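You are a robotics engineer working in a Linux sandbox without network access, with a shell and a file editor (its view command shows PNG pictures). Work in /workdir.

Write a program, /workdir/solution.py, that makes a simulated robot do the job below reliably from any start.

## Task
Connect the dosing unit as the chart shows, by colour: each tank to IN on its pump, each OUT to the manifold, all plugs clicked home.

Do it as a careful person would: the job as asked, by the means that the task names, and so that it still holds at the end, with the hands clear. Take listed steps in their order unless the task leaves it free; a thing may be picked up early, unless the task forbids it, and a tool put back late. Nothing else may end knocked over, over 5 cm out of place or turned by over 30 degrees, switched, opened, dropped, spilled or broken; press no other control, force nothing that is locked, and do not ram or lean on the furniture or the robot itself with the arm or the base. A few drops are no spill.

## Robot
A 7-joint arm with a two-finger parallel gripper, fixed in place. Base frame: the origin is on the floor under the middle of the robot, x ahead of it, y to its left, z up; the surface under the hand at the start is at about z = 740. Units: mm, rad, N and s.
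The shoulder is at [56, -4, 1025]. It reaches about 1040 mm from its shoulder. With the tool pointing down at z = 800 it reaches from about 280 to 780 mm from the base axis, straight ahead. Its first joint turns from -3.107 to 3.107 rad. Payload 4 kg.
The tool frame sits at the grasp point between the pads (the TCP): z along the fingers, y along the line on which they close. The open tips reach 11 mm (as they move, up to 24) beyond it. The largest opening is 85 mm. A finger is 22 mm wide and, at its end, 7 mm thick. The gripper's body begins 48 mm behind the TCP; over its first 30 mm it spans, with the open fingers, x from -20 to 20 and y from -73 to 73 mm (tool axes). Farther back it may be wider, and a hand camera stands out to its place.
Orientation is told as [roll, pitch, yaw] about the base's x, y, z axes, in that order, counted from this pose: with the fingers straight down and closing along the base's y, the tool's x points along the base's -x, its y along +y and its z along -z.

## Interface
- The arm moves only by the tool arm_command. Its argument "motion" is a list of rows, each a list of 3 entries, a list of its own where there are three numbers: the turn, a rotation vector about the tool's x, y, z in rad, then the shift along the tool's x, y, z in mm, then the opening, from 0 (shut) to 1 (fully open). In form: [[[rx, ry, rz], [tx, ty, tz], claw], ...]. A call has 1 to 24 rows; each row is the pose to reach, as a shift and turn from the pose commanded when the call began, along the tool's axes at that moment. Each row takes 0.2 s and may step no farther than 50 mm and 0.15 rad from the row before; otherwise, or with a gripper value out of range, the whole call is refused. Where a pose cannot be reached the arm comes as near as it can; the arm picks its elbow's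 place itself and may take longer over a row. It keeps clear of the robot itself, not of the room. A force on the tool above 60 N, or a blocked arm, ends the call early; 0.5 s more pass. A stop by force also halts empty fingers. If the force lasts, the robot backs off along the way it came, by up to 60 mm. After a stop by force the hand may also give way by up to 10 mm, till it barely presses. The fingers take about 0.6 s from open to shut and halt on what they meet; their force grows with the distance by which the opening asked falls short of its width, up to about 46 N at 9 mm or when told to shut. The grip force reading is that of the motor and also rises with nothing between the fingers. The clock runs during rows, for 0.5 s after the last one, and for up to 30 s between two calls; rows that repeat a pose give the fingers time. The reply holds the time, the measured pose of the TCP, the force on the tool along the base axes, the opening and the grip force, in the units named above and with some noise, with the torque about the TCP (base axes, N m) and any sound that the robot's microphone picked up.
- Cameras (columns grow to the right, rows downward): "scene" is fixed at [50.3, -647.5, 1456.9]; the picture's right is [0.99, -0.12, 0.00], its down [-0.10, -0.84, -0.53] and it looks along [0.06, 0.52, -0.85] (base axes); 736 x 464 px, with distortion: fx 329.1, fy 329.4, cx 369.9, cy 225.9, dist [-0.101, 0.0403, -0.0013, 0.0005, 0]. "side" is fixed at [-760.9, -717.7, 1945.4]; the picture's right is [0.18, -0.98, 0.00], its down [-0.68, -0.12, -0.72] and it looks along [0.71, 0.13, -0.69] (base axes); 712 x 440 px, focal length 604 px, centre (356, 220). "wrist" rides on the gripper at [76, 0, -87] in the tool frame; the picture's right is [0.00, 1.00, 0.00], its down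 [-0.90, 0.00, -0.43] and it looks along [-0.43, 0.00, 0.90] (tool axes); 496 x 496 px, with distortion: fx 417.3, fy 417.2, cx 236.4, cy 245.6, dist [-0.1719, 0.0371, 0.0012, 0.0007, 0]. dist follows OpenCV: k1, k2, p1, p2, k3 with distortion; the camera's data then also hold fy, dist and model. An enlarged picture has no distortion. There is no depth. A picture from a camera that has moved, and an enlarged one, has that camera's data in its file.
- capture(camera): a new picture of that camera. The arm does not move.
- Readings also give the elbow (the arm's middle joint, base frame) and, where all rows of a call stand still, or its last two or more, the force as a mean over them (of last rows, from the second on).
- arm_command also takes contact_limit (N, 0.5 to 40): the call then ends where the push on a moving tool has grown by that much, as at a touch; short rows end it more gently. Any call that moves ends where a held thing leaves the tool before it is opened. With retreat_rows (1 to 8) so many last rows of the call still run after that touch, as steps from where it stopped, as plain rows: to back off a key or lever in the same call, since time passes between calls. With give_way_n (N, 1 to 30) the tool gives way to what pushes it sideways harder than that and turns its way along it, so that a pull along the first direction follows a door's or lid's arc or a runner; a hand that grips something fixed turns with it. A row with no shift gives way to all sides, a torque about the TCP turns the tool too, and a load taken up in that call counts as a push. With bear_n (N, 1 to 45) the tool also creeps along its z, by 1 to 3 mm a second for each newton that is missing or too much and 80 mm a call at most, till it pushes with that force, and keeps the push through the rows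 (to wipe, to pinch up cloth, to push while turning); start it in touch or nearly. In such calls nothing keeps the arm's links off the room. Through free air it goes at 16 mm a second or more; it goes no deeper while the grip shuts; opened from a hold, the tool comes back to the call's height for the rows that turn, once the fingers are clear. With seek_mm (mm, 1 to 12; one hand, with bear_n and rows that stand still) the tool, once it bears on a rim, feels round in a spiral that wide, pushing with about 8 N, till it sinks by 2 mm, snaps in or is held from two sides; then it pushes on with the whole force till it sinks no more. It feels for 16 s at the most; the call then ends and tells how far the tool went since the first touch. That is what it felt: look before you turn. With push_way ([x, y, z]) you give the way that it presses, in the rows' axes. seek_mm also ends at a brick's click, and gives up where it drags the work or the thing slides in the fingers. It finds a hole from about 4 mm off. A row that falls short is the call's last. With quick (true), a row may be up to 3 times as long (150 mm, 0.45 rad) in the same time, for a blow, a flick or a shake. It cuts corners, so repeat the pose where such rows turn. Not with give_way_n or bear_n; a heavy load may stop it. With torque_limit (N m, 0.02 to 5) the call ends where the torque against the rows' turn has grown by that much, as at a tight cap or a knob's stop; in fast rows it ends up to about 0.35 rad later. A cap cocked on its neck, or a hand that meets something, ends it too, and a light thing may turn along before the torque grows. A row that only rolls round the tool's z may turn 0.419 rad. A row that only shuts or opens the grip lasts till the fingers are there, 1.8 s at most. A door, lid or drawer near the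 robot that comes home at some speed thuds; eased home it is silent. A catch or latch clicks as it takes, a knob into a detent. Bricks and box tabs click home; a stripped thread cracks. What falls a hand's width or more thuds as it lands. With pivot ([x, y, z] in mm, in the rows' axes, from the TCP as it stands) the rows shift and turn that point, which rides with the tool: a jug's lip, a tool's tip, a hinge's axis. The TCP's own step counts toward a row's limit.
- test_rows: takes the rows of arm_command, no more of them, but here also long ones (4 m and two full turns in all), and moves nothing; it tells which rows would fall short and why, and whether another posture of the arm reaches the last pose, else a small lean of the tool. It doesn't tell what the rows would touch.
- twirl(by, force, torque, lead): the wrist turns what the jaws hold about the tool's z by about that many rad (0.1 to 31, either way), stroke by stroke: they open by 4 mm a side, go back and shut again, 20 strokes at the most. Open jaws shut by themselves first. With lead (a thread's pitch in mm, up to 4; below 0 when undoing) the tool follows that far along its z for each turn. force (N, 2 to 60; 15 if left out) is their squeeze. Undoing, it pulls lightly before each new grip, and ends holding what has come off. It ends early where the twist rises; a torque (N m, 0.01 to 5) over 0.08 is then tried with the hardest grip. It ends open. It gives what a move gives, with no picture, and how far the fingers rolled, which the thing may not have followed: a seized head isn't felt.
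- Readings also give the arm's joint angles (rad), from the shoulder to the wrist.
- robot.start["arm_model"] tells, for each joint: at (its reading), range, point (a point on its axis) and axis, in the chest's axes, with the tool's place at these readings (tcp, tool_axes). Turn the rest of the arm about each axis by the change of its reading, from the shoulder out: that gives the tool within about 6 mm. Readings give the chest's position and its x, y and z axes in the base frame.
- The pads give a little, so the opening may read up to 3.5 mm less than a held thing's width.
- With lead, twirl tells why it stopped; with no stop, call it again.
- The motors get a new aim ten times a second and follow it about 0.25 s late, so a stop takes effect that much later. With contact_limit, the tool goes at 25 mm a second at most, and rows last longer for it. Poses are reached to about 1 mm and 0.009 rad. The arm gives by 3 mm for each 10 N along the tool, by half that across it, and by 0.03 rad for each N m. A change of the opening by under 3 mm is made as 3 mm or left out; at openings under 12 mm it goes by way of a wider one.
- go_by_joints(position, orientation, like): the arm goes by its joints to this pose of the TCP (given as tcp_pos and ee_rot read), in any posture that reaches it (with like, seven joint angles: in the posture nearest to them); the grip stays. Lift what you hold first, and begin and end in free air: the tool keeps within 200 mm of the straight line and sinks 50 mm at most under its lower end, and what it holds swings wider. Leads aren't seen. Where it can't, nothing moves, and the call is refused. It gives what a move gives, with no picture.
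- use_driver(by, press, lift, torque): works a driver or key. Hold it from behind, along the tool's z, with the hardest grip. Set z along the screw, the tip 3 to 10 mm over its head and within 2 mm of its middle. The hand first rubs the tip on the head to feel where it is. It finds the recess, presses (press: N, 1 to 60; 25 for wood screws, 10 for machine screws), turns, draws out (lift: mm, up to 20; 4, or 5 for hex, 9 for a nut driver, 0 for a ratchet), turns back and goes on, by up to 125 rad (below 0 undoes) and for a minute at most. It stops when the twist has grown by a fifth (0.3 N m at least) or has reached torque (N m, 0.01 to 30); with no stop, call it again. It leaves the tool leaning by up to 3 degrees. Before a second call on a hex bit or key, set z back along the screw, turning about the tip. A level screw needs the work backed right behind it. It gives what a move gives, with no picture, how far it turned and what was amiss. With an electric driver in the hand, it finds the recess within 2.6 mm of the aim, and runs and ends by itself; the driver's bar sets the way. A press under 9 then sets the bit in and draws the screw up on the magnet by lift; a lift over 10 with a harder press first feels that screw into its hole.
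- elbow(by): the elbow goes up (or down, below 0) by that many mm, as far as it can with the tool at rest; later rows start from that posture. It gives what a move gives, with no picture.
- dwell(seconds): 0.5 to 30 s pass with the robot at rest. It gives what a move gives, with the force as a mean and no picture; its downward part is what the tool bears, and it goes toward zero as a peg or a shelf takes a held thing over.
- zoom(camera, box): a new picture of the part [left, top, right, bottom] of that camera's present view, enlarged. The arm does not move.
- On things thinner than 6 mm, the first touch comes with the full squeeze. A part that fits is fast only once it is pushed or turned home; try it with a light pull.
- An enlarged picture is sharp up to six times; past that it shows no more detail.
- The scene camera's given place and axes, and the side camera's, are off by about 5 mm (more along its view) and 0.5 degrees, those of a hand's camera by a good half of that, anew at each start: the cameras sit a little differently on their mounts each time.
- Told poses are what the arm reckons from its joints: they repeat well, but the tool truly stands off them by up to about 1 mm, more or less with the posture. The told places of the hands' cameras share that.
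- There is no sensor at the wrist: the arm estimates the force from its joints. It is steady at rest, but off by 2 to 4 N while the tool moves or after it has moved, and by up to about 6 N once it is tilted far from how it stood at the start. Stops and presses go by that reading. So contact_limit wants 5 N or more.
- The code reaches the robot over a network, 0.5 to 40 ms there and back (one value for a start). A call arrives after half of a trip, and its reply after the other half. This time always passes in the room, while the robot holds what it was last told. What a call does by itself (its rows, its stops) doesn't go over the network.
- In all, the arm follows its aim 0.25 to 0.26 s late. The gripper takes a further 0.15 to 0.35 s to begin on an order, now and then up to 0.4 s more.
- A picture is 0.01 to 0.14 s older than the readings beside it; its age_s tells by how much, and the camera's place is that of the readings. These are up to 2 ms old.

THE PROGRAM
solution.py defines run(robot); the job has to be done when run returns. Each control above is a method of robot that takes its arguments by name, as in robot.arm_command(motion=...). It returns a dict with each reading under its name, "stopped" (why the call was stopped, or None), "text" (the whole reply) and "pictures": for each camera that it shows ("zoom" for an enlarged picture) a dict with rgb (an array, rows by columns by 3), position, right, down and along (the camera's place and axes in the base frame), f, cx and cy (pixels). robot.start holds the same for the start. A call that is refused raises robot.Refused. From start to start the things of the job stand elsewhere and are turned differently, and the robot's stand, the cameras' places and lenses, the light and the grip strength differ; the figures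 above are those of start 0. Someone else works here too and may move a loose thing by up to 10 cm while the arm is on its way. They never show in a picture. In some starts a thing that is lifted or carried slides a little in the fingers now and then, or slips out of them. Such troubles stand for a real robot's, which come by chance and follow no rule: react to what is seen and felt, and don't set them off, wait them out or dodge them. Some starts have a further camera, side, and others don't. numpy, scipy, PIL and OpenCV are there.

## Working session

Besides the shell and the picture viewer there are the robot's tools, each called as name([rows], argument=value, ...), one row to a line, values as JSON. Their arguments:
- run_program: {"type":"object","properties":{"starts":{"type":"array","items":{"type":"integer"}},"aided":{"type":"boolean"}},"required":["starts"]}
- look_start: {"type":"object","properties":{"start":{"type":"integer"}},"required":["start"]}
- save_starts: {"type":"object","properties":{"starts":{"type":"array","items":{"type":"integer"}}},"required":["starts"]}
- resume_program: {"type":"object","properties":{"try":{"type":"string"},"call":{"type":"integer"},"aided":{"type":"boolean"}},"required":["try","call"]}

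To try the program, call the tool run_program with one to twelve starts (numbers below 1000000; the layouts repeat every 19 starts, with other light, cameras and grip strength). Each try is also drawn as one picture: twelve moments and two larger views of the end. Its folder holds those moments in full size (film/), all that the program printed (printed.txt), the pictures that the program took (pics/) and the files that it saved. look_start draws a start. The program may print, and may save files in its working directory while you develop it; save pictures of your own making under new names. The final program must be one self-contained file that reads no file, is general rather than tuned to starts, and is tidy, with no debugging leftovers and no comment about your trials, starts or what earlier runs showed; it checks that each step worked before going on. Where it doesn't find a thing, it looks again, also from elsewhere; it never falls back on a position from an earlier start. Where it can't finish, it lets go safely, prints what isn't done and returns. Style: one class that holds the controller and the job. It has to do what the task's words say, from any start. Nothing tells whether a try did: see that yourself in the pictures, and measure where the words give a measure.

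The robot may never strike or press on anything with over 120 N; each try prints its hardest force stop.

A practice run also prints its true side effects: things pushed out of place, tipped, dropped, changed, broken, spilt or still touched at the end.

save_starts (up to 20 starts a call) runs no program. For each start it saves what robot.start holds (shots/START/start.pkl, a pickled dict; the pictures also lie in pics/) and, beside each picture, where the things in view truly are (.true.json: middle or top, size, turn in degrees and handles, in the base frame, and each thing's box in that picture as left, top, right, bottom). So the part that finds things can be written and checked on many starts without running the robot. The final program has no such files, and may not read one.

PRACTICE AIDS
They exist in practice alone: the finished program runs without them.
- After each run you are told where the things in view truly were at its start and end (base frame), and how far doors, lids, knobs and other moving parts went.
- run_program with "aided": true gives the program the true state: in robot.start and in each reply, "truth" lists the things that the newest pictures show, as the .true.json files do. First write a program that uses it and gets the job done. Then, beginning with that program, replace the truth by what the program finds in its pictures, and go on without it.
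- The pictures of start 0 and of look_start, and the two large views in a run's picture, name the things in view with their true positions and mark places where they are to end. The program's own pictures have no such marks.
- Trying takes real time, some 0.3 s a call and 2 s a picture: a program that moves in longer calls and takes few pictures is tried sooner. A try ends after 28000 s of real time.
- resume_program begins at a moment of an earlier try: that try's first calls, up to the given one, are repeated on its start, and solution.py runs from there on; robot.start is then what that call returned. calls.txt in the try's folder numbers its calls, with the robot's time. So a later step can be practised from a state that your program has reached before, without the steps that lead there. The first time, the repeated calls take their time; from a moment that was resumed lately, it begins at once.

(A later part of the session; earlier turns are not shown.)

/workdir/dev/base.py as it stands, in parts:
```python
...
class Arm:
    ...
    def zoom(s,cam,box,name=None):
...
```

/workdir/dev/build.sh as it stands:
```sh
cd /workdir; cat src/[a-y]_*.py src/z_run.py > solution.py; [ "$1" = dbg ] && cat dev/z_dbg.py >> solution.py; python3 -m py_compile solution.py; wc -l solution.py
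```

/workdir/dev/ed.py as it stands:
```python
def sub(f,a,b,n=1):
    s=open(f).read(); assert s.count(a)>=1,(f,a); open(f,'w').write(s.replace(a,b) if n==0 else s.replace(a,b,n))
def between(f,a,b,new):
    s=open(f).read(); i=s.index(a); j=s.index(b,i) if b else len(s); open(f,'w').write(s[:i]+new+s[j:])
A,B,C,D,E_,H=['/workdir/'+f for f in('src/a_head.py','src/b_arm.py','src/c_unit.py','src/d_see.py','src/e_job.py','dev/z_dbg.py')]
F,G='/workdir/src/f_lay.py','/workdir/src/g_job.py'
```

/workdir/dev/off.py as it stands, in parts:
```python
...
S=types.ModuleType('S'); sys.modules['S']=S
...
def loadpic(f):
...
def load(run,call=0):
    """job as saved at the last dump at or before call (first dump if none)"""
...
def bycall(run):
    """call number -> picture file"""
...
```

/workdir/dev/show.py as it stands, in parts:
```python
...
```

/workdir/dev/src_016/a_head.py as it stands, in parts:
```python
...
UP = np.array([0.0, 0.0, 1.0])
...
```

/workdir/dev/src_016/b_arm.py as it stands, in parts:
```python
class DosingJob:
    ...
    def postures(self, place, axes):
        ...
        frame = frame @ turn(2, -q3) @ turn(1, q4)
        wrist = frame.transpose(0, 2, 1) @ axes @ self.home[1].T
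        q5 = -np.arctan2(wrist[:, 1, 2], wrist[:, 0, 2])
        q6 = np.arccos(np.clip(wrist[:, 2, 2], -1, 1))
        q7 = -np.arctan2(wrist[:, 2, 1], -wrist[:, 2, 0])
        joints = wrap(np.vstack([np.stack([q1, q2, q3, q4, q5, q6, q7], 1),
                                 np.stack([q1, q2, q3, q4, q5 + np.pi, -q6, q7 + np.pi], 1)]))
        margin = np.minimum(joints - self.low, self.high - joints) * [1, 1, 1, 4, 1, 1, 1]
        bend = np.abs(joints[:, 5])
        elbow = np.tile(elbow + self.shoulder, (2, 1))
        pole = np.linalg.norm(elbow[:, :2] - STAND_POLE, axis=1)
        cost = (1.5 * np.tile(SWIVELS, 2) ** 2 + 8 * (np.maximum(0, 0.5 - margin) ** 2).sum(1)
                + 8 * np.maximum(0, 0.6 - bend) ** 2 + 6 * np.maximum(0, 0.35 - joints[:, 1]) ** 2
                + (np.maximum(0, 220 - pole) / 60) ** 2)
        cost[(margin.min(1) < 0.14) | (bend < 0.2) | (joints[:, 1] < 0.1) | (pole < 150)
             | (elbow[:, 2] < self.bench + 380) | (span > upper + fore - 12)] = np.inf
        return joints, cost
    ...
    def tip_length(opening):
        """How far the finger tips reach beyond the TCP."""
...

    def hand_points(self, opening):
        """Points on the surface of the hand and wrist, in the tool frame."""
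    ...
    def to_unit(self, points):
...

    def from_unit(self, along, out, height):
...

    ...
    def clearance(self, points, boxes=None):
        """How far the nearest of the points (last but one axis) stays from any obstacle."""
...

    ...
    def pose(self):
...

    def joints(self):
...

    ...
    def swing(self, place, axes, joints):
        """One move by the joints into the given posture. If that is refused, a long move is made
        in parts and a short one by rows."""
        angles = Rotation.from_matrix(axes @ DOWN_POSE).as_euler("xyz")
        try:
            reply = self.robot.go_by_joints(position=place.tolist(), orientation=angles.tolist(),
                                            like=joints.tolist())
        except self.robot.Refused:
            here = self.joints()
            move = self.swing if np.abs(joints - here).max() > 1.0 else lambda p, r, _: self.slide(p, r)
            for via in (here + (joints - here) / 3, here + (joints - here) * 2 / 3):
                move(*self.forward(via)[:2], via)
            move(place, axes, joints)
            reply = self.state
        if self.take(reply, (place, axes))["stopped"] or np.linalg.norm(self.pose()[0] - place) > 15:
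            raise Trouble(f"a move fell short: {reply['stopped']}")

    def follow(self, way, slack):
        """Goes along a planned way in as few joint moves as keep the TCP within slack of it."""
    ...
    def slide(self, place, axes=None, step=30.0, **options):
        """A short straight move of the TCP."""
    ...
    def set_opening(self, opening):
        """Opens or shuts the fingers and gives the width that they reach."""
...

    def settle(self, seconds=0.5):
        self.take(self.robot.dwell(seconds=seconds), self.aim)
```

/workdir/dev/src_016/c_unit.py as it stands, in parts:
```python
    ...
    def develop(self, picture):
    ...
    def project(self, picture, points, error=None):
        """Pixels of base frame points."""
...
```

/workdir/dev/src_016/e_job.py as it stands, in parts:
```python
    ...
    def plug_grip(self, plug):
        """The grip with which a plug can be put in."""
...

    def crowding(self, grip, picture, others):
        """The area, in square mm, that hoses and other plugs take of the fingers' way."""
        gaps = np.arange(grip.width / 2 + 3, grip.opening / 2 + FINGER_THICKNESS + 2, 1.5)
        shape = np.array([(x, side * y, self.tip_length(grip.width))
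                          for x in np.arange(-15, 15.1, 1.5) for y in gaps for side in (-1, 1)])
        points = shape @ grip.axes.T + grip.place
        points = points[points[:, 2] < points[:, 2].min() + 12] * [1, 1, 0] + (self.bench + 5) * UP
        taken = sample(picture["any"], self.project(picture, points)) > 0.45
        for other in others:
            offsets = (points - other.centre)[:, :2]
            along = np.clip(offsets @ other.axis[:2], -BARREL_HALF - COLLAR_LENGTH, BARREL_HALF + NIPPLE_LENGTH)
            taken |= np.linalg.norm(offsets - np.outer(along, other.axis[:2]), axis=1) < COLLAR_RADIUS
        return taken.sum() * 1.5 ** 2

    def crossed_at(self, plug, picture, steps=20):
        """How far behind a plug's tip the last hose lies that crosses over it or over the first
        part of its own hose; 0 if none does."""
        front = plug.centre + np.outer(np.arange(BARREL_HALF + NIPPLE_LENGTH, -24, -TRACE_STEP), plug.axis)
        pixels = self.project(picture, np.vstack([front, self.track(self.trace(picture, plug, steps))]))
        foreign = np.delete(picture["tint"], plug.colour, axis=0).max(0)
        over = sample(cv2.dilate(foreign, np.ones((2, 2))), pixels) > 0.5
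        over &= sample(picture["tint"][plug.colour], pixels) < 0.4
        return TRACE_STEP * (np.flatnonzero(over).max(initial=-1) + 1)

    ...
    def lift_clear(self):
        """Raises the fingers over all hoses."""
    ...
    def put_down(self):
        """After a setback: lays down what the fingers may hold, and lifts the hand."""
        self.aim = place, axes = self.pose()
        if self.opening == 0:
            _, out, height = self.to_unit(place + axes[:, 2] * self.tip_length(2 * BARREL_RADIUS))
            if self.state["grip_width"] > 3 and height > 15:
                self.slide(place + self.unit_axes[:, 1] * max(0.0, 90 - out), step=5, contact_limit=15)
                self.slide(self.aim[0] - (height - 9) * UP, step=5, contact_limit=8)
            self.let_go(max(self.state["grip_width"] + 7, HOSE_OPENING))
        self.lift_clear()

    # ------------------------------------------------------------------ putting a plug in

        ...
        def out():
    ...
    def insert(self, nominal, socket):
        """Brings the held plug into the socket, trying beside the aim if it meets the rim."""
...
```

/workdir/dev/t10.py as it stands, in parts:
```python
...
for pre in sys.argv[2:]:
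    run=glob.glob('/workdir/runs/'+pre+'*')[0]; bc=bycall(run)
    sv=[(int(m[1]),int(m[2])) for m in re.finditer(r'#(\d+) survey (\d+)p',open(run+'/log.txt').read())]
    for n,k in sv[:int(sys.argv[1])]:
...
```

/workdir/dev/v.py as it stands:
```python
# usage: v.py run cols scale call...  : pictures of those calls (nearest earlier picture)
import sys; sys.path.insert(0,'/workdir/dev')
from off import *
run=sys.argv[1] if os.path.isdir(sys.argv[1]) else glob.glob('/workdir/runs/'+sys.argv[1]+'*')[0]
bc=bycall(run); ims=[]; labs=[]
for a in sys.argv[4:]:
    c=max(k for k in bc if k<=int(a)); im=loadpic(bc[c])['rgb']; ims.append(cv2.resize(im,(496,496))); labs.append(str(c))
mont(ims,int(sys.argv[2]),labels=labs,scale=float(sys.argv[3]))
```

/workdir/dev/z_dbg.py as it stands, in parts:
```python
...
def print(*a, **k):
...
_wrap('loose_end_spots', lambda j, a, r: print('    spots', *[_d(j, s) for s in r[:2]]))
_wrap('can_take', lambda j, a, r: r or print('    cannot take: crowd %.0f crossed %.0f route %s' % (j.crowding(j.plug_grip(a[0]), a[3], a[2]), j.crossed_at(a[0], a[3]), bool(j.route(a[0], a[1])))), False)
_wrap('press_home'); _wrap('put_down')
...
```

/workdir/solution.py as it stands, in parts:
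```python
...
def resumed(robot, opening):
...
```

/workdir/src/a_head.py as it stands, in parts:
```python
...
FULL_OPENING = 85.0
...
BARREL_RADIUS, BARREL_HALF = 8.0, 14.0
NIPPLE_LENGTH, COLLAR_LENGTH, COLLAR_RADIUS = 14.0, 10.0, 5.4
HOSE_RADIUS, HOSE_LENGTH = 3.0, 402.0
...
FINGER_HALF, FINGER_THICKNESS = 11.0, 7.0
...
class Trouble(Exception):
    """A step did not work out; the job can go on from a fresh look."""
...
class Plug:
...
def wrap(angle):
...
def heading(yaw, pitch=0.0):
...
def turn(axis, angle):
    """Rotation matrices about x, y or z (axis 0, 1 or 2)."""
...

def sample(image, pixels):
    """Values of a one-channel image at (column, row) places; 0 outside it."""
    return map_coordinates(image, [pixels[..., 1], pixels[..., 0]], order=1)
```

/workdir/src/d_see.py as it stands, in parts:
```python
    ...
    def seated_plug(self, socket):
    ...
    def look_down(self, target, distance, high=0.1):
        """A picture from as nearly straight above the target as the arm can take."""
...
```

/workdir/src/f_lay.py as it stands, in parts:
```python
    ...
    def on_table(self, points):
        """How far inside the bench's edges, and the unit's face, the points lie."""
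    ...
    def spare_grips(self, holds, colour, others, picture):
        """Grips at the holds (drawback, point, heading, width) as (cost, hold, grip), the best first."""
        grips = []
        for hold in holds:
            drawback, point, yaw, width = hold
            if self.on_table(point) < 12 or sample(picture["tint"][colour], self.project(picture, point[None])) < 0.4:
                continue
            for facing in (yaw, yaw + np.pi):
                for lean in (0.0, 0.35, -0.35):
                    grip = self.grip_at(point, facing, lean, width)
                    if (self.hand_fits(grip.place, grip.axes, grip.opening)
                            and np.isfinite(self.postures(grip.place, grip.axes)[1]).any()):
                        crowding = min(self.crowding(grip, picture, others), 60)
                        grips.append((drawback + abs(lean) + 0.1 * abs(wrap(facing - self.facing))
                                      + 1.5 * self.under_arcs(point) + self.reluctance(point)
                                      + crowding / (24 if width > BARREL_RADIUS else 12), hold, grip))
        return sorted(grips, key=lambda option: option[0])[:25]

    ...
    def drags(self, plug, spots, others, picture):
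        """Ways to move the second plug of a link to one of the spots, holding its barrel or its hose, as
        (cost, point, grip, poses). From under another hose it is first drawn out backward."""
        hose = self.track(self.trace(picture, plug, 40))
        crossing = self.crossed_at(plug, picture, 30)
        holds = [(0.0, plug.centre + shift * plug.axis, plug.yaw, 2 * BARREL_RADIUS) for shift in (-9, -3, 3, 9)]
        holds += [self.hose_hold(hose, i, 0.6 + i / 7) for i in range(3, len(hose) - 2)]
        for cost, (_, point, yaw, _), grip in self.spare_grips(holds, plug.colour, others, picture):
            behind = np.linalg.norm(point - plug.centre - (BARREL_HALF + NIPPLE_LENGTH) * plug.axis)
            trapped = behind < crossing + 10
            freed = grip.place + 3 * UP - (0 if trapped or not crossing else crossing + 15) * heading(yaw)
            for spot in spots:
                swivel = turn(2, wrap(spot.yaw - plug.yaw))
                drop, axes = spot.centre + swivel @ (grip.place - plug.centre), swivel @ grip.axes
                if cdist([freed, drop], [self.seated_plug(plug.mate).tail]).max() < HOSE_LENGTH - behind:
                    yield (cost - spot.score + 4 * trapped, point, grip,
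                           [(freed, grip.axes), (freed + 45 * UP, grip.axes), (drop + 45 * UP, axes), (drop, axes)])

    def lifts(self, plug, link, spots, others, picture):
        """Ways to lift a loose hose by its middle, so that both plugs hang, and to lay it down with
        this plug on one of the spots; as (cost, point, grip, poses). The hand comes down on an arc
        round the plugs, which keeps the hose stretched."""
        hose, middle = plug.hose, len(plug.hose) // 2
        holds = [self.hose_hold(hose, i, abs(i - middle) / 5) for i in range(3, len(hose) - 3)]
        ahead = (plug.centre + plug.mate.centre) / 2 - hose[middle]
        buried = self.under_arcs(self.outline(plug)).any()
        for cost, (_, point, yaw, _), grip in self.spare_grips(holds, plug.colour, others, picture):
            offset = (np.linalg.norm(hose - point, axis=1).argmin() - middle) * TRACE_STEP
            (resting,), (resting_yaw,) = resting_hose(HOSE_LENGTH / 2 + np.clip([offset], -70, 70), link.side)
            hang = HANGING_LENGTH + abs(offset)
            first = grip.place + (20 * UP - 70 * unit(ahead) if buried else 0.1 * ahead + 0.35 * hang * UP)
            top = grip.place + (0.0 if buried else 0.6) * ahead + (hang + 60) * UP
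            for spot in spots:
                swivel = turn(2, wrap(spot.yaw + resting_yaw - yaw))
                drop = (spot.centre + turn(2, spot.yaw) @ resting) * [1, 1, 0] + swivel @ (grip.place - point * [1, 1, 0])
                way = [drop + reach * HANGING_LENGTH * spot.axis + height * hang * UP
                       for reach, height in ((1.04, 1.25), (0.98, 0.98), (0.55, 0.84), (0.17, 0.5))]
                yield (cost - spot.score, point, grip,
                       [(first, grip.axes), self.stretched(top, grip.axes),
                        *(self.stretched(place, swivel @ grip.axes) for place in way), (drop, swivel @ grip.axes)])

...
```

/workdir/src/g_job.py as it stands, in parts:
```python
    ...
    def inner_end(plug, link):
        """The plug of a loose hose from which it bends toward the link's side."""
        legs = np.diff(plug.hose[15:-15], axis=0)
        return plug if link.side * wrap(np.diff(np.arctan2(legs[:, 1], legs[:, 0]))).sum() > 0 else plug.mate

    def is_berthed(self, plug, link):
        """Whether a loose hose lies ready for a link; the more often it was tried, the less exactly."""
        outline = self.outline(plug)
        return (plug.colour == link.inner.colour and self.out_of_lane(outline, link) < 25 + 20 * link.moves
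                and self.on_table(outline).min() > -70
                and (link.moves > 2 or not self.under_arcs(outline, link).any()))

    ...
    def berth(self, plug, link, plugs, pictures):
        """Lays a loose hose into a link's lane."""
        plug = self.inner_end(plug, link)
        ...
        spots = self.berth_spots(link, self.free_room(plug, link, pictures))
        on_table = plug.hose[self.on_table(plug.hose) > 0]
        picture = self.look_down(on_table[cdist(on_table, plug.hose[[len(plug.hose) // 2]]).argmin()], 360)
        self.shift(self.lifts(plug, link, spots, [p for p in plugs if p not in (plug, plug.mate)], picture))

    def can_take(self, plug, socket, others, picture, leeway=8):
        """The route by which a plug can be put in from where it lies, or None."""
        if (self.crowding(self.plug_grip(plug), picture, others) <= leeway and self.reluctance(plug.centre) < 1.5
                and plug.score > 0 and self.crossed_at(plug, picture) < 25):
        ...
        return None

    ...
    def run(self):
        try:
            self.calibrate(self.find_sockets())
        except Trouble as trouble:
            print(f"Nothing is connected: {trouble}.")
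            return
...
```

View /workdir/dev/v.png

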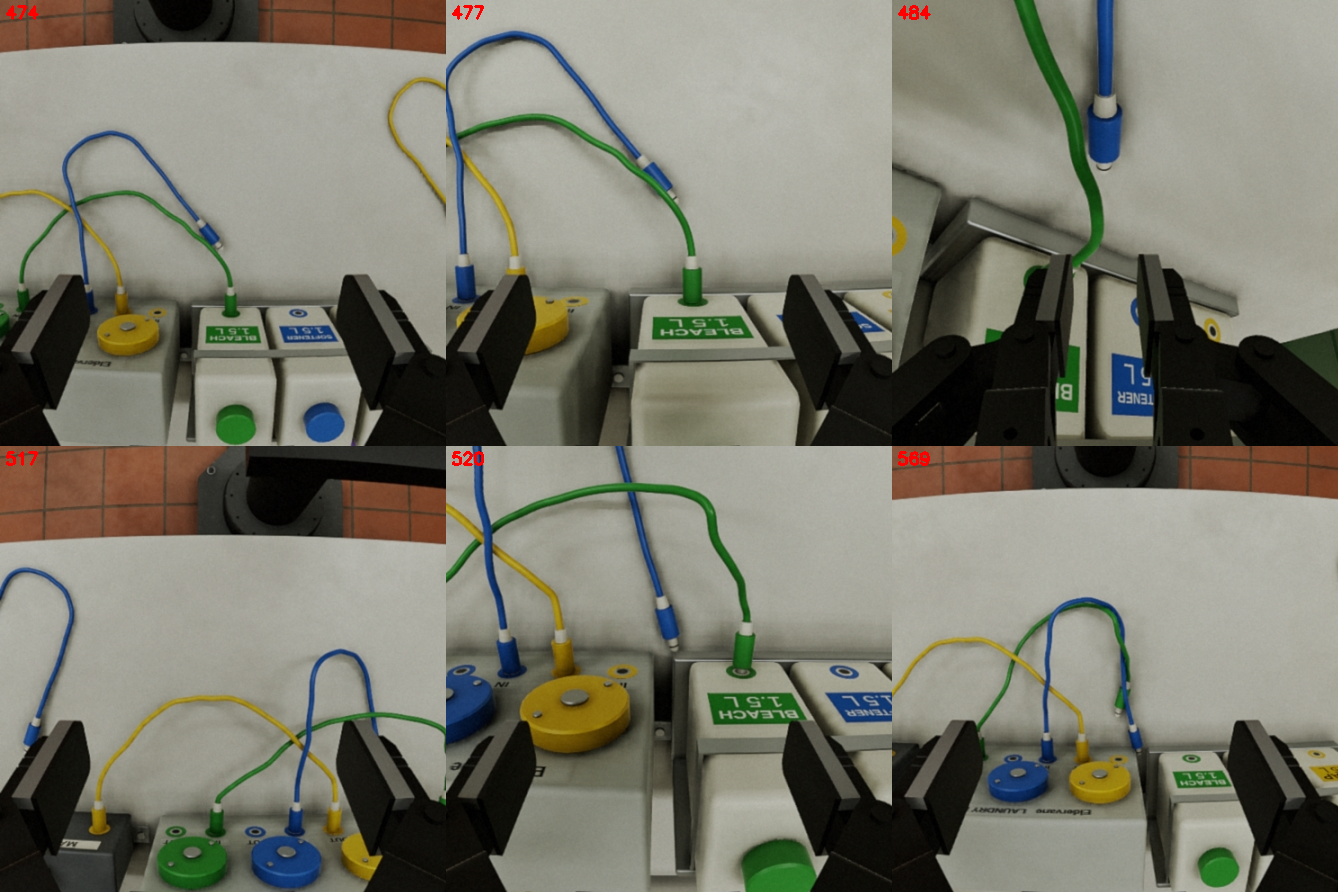

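```bash
cd /workdir
cat > dev/x4.py <<'E'
def run(robot):
    job = resumed(robot, 0.0)
    def shot(tag):
        job.robot.capture(camera='wrist')
        c = job.robot.capture(camera='scene')['pictures']['scene']
        p = job.pose()[0] + 30 * UP - c['position']; z = p @ c['along']
        u, v = c['cx'] + c['f'] * (p @ c['right']) / z, c['cy'] + c['f'] * (p @ c['down']) / z
        job.robot.zoom(camera='scene', box=[int(u - 50), int(v - 45), int(u + 50), int(v + 45)])
        _bi.print(tag, job.to_unit(job.pose()[0]), job.state['force'], job.state['grip_width'])
    job.settle(); shot('stuck')
    job.put_down(); job.settle(); shot('put down')
    job.set_opening(85); job.settle(); shot('open')
    r = job.slide(job.aim[0] + 100 * UP, step=10, contact_limit=10); _bi.print(r['stopped']); job.settle(); shot('up')
E
sh dev/xp.sh 016_start69 493 dev/x4.py
```

```text
(no output)
```

resume_program(try="016_start69", call=493)

```text
start 69: the program ran to its end; ended at 1102 s after 23 calls; force stops 0; side effects: none; picture: runs/018_start69/film.png
truly, at the start (base frame, mm): blue hose middle [420.0, 229.0, 744.0]; blue hose plug middle [522.0, 311.0, 748.0], turned -71.0 degrees; blue hose plug middle [550.0, 226.0, 748.0], turned -71.0 degrees; yellow hose middle [340.0, 158.0, 746.0]; yellow hose plug middle [470.0, 155.0, 749.0], turned -111.0 degrees; yellow hose plug middle [439.0, 74.0, 748.0], turned -112.0 degrees; green hose middle [419.0, 8.0, 748.0]; green hose plug middle [523.0, 91.0, 748.0], turned -75.0 degrees; green hose plug middle [545.0, 5.0, 748.0], turned -75.0 degrees; yellow hose middle [345.0, -166.0, 746.0]; yellow hose plug middle [475.0, -130.0, 748.0], turned -94.0 degrees; yellow hose plug middle [456.0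, -236.0, 754.0], turned -102.0 degrees; green hose middle [402.0, -245.0, 744.0]; green hose plug middle [526.0, -288.0, 748.0], turned -129.0 degrees; green hose plug middle [468.0, -357.0, 748.0], turned -129.0 degrees; blue hose middle [455.0, -468.0, 744.0]
truly, at the end (base frame, mm): blue hose middle [469.0, -41.0, 761.0]; blue hose plug middle [583.0, 19.0, 748.0], turned -84.0 degrees; blue hose plug middle [597.0, -76.0, 786.0], turned -90.0 degrees; yellow hose middle [366.0, 399.0, 744.0]; yellow hose plug middle [417.0, 528.0, 748.0], turned -39.0 degrees; yellow hose plug middle [486.0, 441.0, 748.0], turned -46.0 degrees; green hose middle [504.0, -13.0, 786.0]; green hose plug middle [597.0, 115.0, 786.0], turned -88.0 degrees; green hose plug middle [598.0, -170.0, 785.0], turned -92.0 degrees; yellow hose middle [497.0, -169.0, 772.0]; yellow hose plug middle [598.0, -30.0, 785.0], turned -89.0 degrees; yellow hose plug middle [598.0, -309.0, 785.0], turned -91.0 degrees; green hose middle [373.0, -571.0, 744.0]; green hose plug middle [512.0, -568.0, 748.0], turned -113.0 degrees; green hose plug middle [448.0, -685.0, 748.0], turned -122.0 degrees; blue hose middle [375.0, -409.0, 744.0]
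stuck [187.5 110.2  99.9] [7.4, -24.9, -4.5] 15.6
put down [186.2 117.8 113.4] [26.8, -1.4, -24.1] 23.2
open [188.8 111.4 108.5] [0.9, 1.2, 0.2] 85.2
None
up [183.3 129.1 220.3] [0.9, 0.0, 1.3] 85.2
```

```bash
cd /workdir && ls runs/018_start69/pics | tail -14; python3 - <<'E'
import glob,sys; sys.path.insert(0,'dev')
from show import mont
import cv2,numpy as np
fs=sorted(glob.glob('runs/018_start69/pics/*.png'),key=lambda f:int(f.split('/')[-1].split('_')[0]))
fs=[f for f in fs if 'scene' not in f.split('/')[-1] and 'side' not in f and '/000_' not in f][-8:]
ims=[cv2.resize(cv2.imread(f),(380,380)) for f in fs]
cv2.imwrite('dev/v.png',np.vstack([np.hstack(ims[0::2]),np.hstack(ims[1::2])]))
E
```

```text
556_zoom.json
556_zoom.png
559_wrist.json
559_wrist.png
560_scene.json
560_scene.png
561_zoom.json
561_zoom.png
564_wrist.json
564_wrist.png
565_scene.json
565_scene.png
566_zoom.json
566_zoom.png
```

View /workdir/dev/v.png

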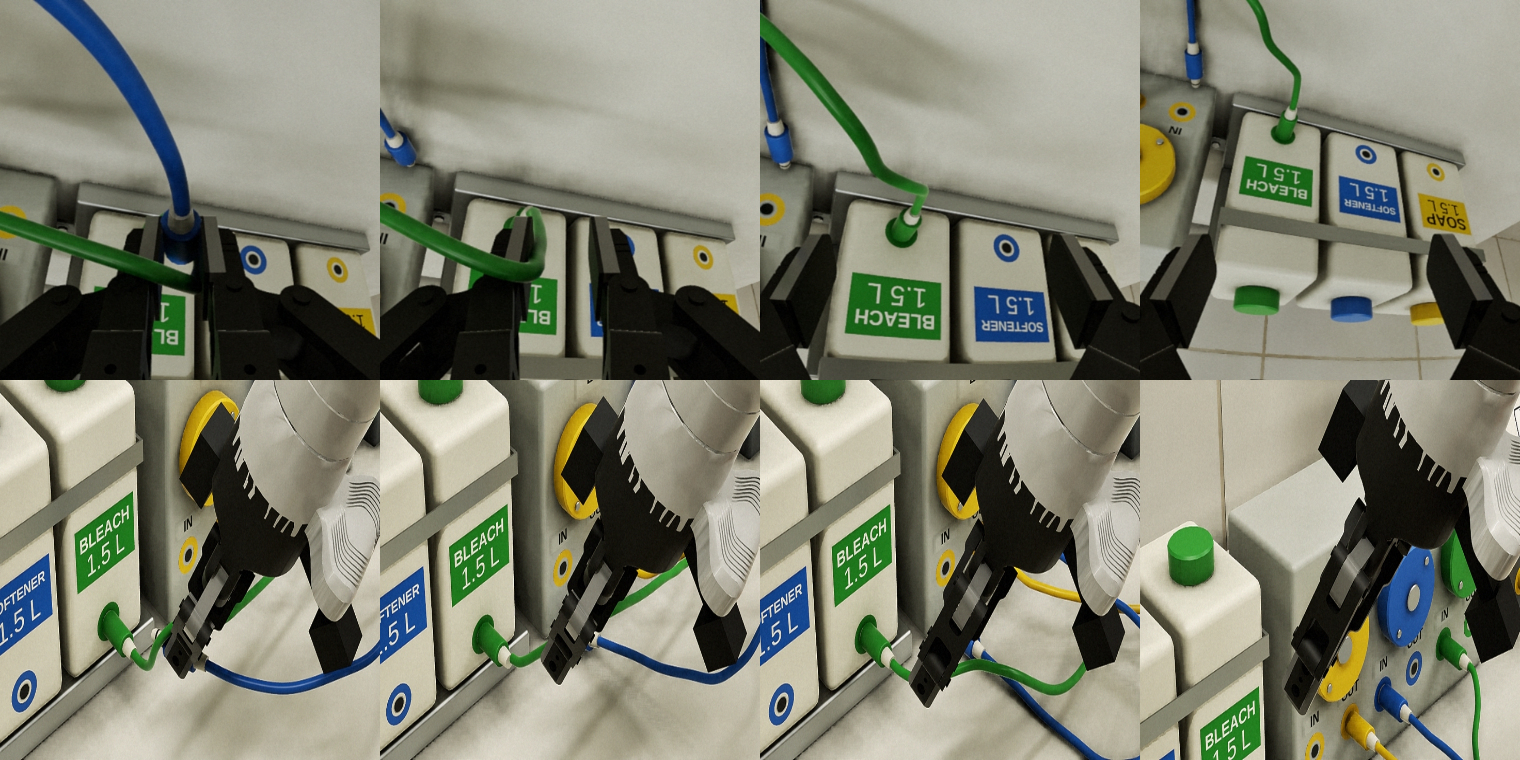

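```bash
cd /workdir
python3 dev/v.py 016_start69 4 0.75 596 628 653 697 735 774 797 821 844 904 940 1028
```

```text
(no output)
```

View /workdir/dev/v.png

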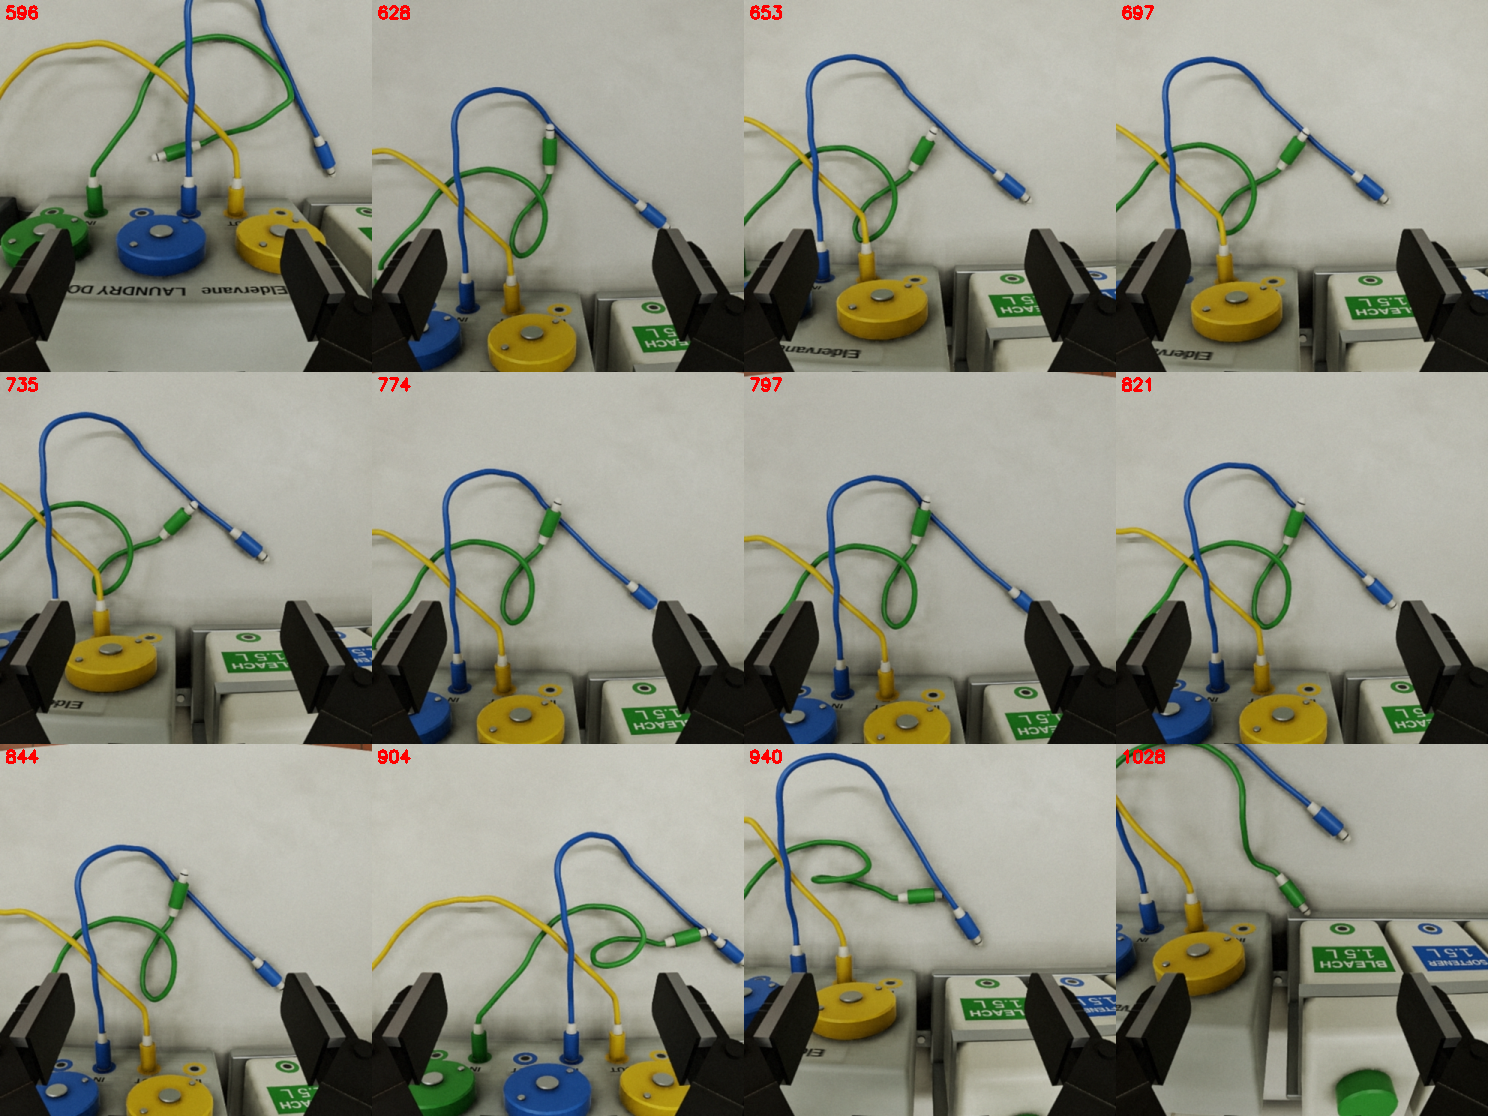

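```bash
cd /workdir && python3 - <<'E'
import sys; sys.path.insert(0,'/workdir/dev')
from ed import *
between(E_,'    def crowding(','    def crossed_at(','''    def crowding(self, grip, colour, picture, others):
        """The area, in square mm, that hoses and other plugs take of the fingers' way. Hoses of other
        colours count between the fingers too, as they may be raised and get caught there."""
        tip = self.tip_length(grip.width)
        gaps = np.arange(grip.width / 2 + 3, grip.opening / 2 + FINGER_THICKNESS + 2, 1.5)
        shape = np.array([(x, side * y, tip) for x in np.arange(-15, 15.1, 1.5) for y in gaps for side in (-1, 1)])
        points = shape @ grip.axes.T + grip.place
        points = points[points[:, 2] < points[:, 2].min() + 12] * [1, 1, 0] + (self.bench + 5) * UP
        taken = sample(picture["any"], self.project(picture, points)) > 0.45
        for other in others:
            offsets = (points - other.centre)[:, :2]
            along = np.clip(offsets @ other.axis[:2], -BARREL_HALF - COLLAR_LENGTH, BARREL_HALF + NIPPLE_LENGTH)
            taken |= np.linalg.norm(offsets - np.outer(along, other.axis[:2]), axis=1) < COLLAR_RADIUS
        shape = np.array([(x, y, tip - back) for x in (-FINGER_HALF, 0, FINGER_HALF)
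                          for y in np.linspace(-1, 1, 15) * (grip.opening / 2 + 3) for back in range(0, 41, 5)])
        foreign = np.delete(picture["tint"], colour, axis=0).max(0)
        caught = sample(foreign, self.project(picture, shape @ grip.axes.T + grip.place)) > 0.45
        return (taken.sum() + caught.sum()) * 1.5 ** 2

''')
sub(F,'self.crowding(grip, picture, others)','self.crowding(grip, colour, picture, others)')
sub(G,'self.crowding(self.plug_grip(plug), picture, others)','self.crowding(self.plug_grip(plug), plug.colour, picture, others)')
sub(H,'j.crowding(j.plug_grip(a[0]), a[3], a[2])','j.crowding(j.plug_grip(a[0]), a[0].colour, a[3], a[2])')
E
cat > dev/t11.py <<'E'
# offline: crowding of every logged connect (inspect picture just before)
import sys; sys.path.insert(0,'/workdir/dev')
from off import *
for pre in sys.argv[1:]:
  for run in sorted(glob.glob('/workdir/runs/'+pre+'*')):
    bc=bycall(run); out=[]
    for m in re.finditer(r'#(\d+) t\d+ connect (\w)\[(-?\d+), (-?\d+), \d+\]/(-?\d+)°>(\S+)',open(run+'/log.txt').read()):
        n=int(m[1]); job,_=load(run,n); c=max(k for k in bc if k<n); pic=job.develop(loadpic(bc[c]))
        p=S.Plug('ybg'.index(m[2]),job.from_unit(int(m[3]),int(m[4]),8),S.heading(job.facing+np.radians(int(m[5]))))
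        cr=job.crowding(job.plug_grip(p),p.colour,pic,[])
        if cr>0: out.append('%s#%d%s:%.0f'%(m[2],c,'S' if m[6]=='S' else '',cr))
    print(run[-2:],*out)
E
python3 dev/t11.py 016 015
```

```text
64 b#667S:29 b#774:117
65 y#788:151
66
67
68
69 b#477S:180 b#1114S:97 b#1131S:70
70
71
58
59
60
61
62
63 b#799S:9
```

```bash
cd /workdir && python3 - <<'E'
import sys; sys.path.insert(0,'/workdir/dev')
from ed import *
sub(B,'''> 15:
            raise Trouble(f"a move fell short: {reply['stopped']}")
''','''> 15:
            self.shed()
            raise Trouble(f"a move fell short: {reply['stopped']}")
''')
sub(B,'''    def settle(self''','''    def shed(self):
        """Opens empty fingers wide where there is room, so that a hose caught on one slips off."""
        if self.opening and self.clearance(self.hand_points(FULL_OPENING) @ self.aim[1].T + self.aim[0]) > 4:
            self.set_opening(FULL_OPENING)

    def settle(self''')
sub(E_,'''HOSE_OPENING))
        self.lift_clear()
''','''HOSE_OPENING))
        self.shed()
        self.lift_clear()
''')
sub(A,'''def sample(image''','''def bend(points):
    """The angle by which a line of points turns to the left from its start to its end."""
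    legs = np.diff(points, axis=0)
    return wrap(np.diff(np.arctan2(legs[:, 1], legs[:, 0]))).sum()


def sample(image''')
sub(B,'bend = np.abs(joints[:, 5])','kink = np.abs(joints[:, 5])')
between(G,'''        legs = np.diff(plug.hose[15:-15]''','''    def is_berthed''','''        return plug if link.side * bend(plug.hose[15:-15]) > 0 else plug.mate

''')
sub(G,'''        on_table = plug.hose[self.on_table(plug.hose) > 0]
        picture = self.look_down(on_table[cdist(on_table, plug.hose[[len(plug.hose) // 2]]).argmin()], 360)
''','''        from_middle = np.abs(np.linspace(-1, 1, len(plug.hose))) + (self.on_table(plug.hose) < 0)
        picture = self.look_down(plug.hose[from_middle.argmin()], 360)
''')
between(F,'''            for spot in spots:
                swivel = turn(2, wrap(spot.yaw - plug.yaw))''','''    def lifts(''','''            for spot in spots:
                angle = wrap(spot.yaw - plug.yaw)
                if abs(bent + angle - np.pi * side) > np.pi:
                    angle = np.clip(np.pi * side - bent, -2.2, 2.2)
                swivel = turn(2, angle)
                drop, axes = spot.centre + swivel @ (grip.place - plug.centre), swivel @ grip.axes
                if cdist([freed, drop], [self.seated_plug(plug.mate).tail]).max() < HOSE_LENGTH - behind:
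                    yield (cost - spot.score + 4 * trapped, point, grip,
                           [(freed, grip.axes), (freed + 45 * UP, grip.axes), (drop + 45 * UP, axes), (drop, axes)])

''')
sub(F,'''        crossing = self.crossed_at(plug, picture, 30)
''','''        crossing = self.crossed_at(plug, picture, 30)
        side, bent = np.sign((plug.mate.partner.place - plug.mate.place) @ self.unit_axes[:, 0]), -bend(plug.hose)
''')
sub(F,'''(cost, point, grip, poses). From under another hose it is first drawn out backward."""''','''(cost, point, grip, poses). From under another hose it is first drawn out backward; a loop
        in its own hose is unwound."""''')
sub(G,'''            except Trouble as trouble:
                print(f"Trying''','''            except (Trouble, self.robot.Refused) as trouble:
                print(f"Trying''')
E
grep -n 'bend' src/b_arm.py; sed -n '/def postures/,/def between/p' src/b_arm.py | tail -14
```

```text
78:                + 8 * np.maximum(0, 0.6 - bend) ** 2 + 6 * np.maximum(0, 0.35 - joints[:, 1]) ** 2
80:        cost[(margin.min(1) < 0.14) | (bend < 0.2) | (joints[:, 1] < 0.1) | (pole < 150)
                                 np.stack([q1, q2, q3, q4, q5 + np.pi, -q6, q7 + np.pi], 1)]))
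        margin = np.minimum(joints - self.low, self.high - joints) * [1, 1, 1, 4, 1, 1, 1]
        kink = np.abs(joints[:, 5])
        elbow = np.tile(elbow + self.shoulder, (2, 1))
        pole = np.linalg.norm(elbow[:, :2] - STAND_POLE, axis=1)
        cost = (1.5 * np.tile(SWIVELS, 2) ** 2 + 8 * (np.maximum(0, 0.5 - margin) ** 2).sum(1)
                + 8 * np.maximum(0, 0.6 - bend) ** 2 + 6 * np.maximum(0, 0.35 - joints[:, 1]) ** 2
                + (np.maximum(0, 220 - pole) / 60) ** 2)
        cost[(margin.min(1) < 0.14) | (bend < 0.2) | (joints[:, 1] < 0.1) | (pole < 150)
             | (elbow[:, 2] < self.bench + 380) | (span > upper + fore - 12)] = np.inf
        return joints, cost

    @staticmethod
    def between(start, end):
```

```bash
cd /workdir && sed -i '78s/bend/kink/;80s/bend/kink/' src/b_arm.py && sh dev/build.sh dbg && python3 -m pyflakes solution.py 2>&1 | head
```

```text
1868 solution.py
python3.13: No module named pyflakes
```

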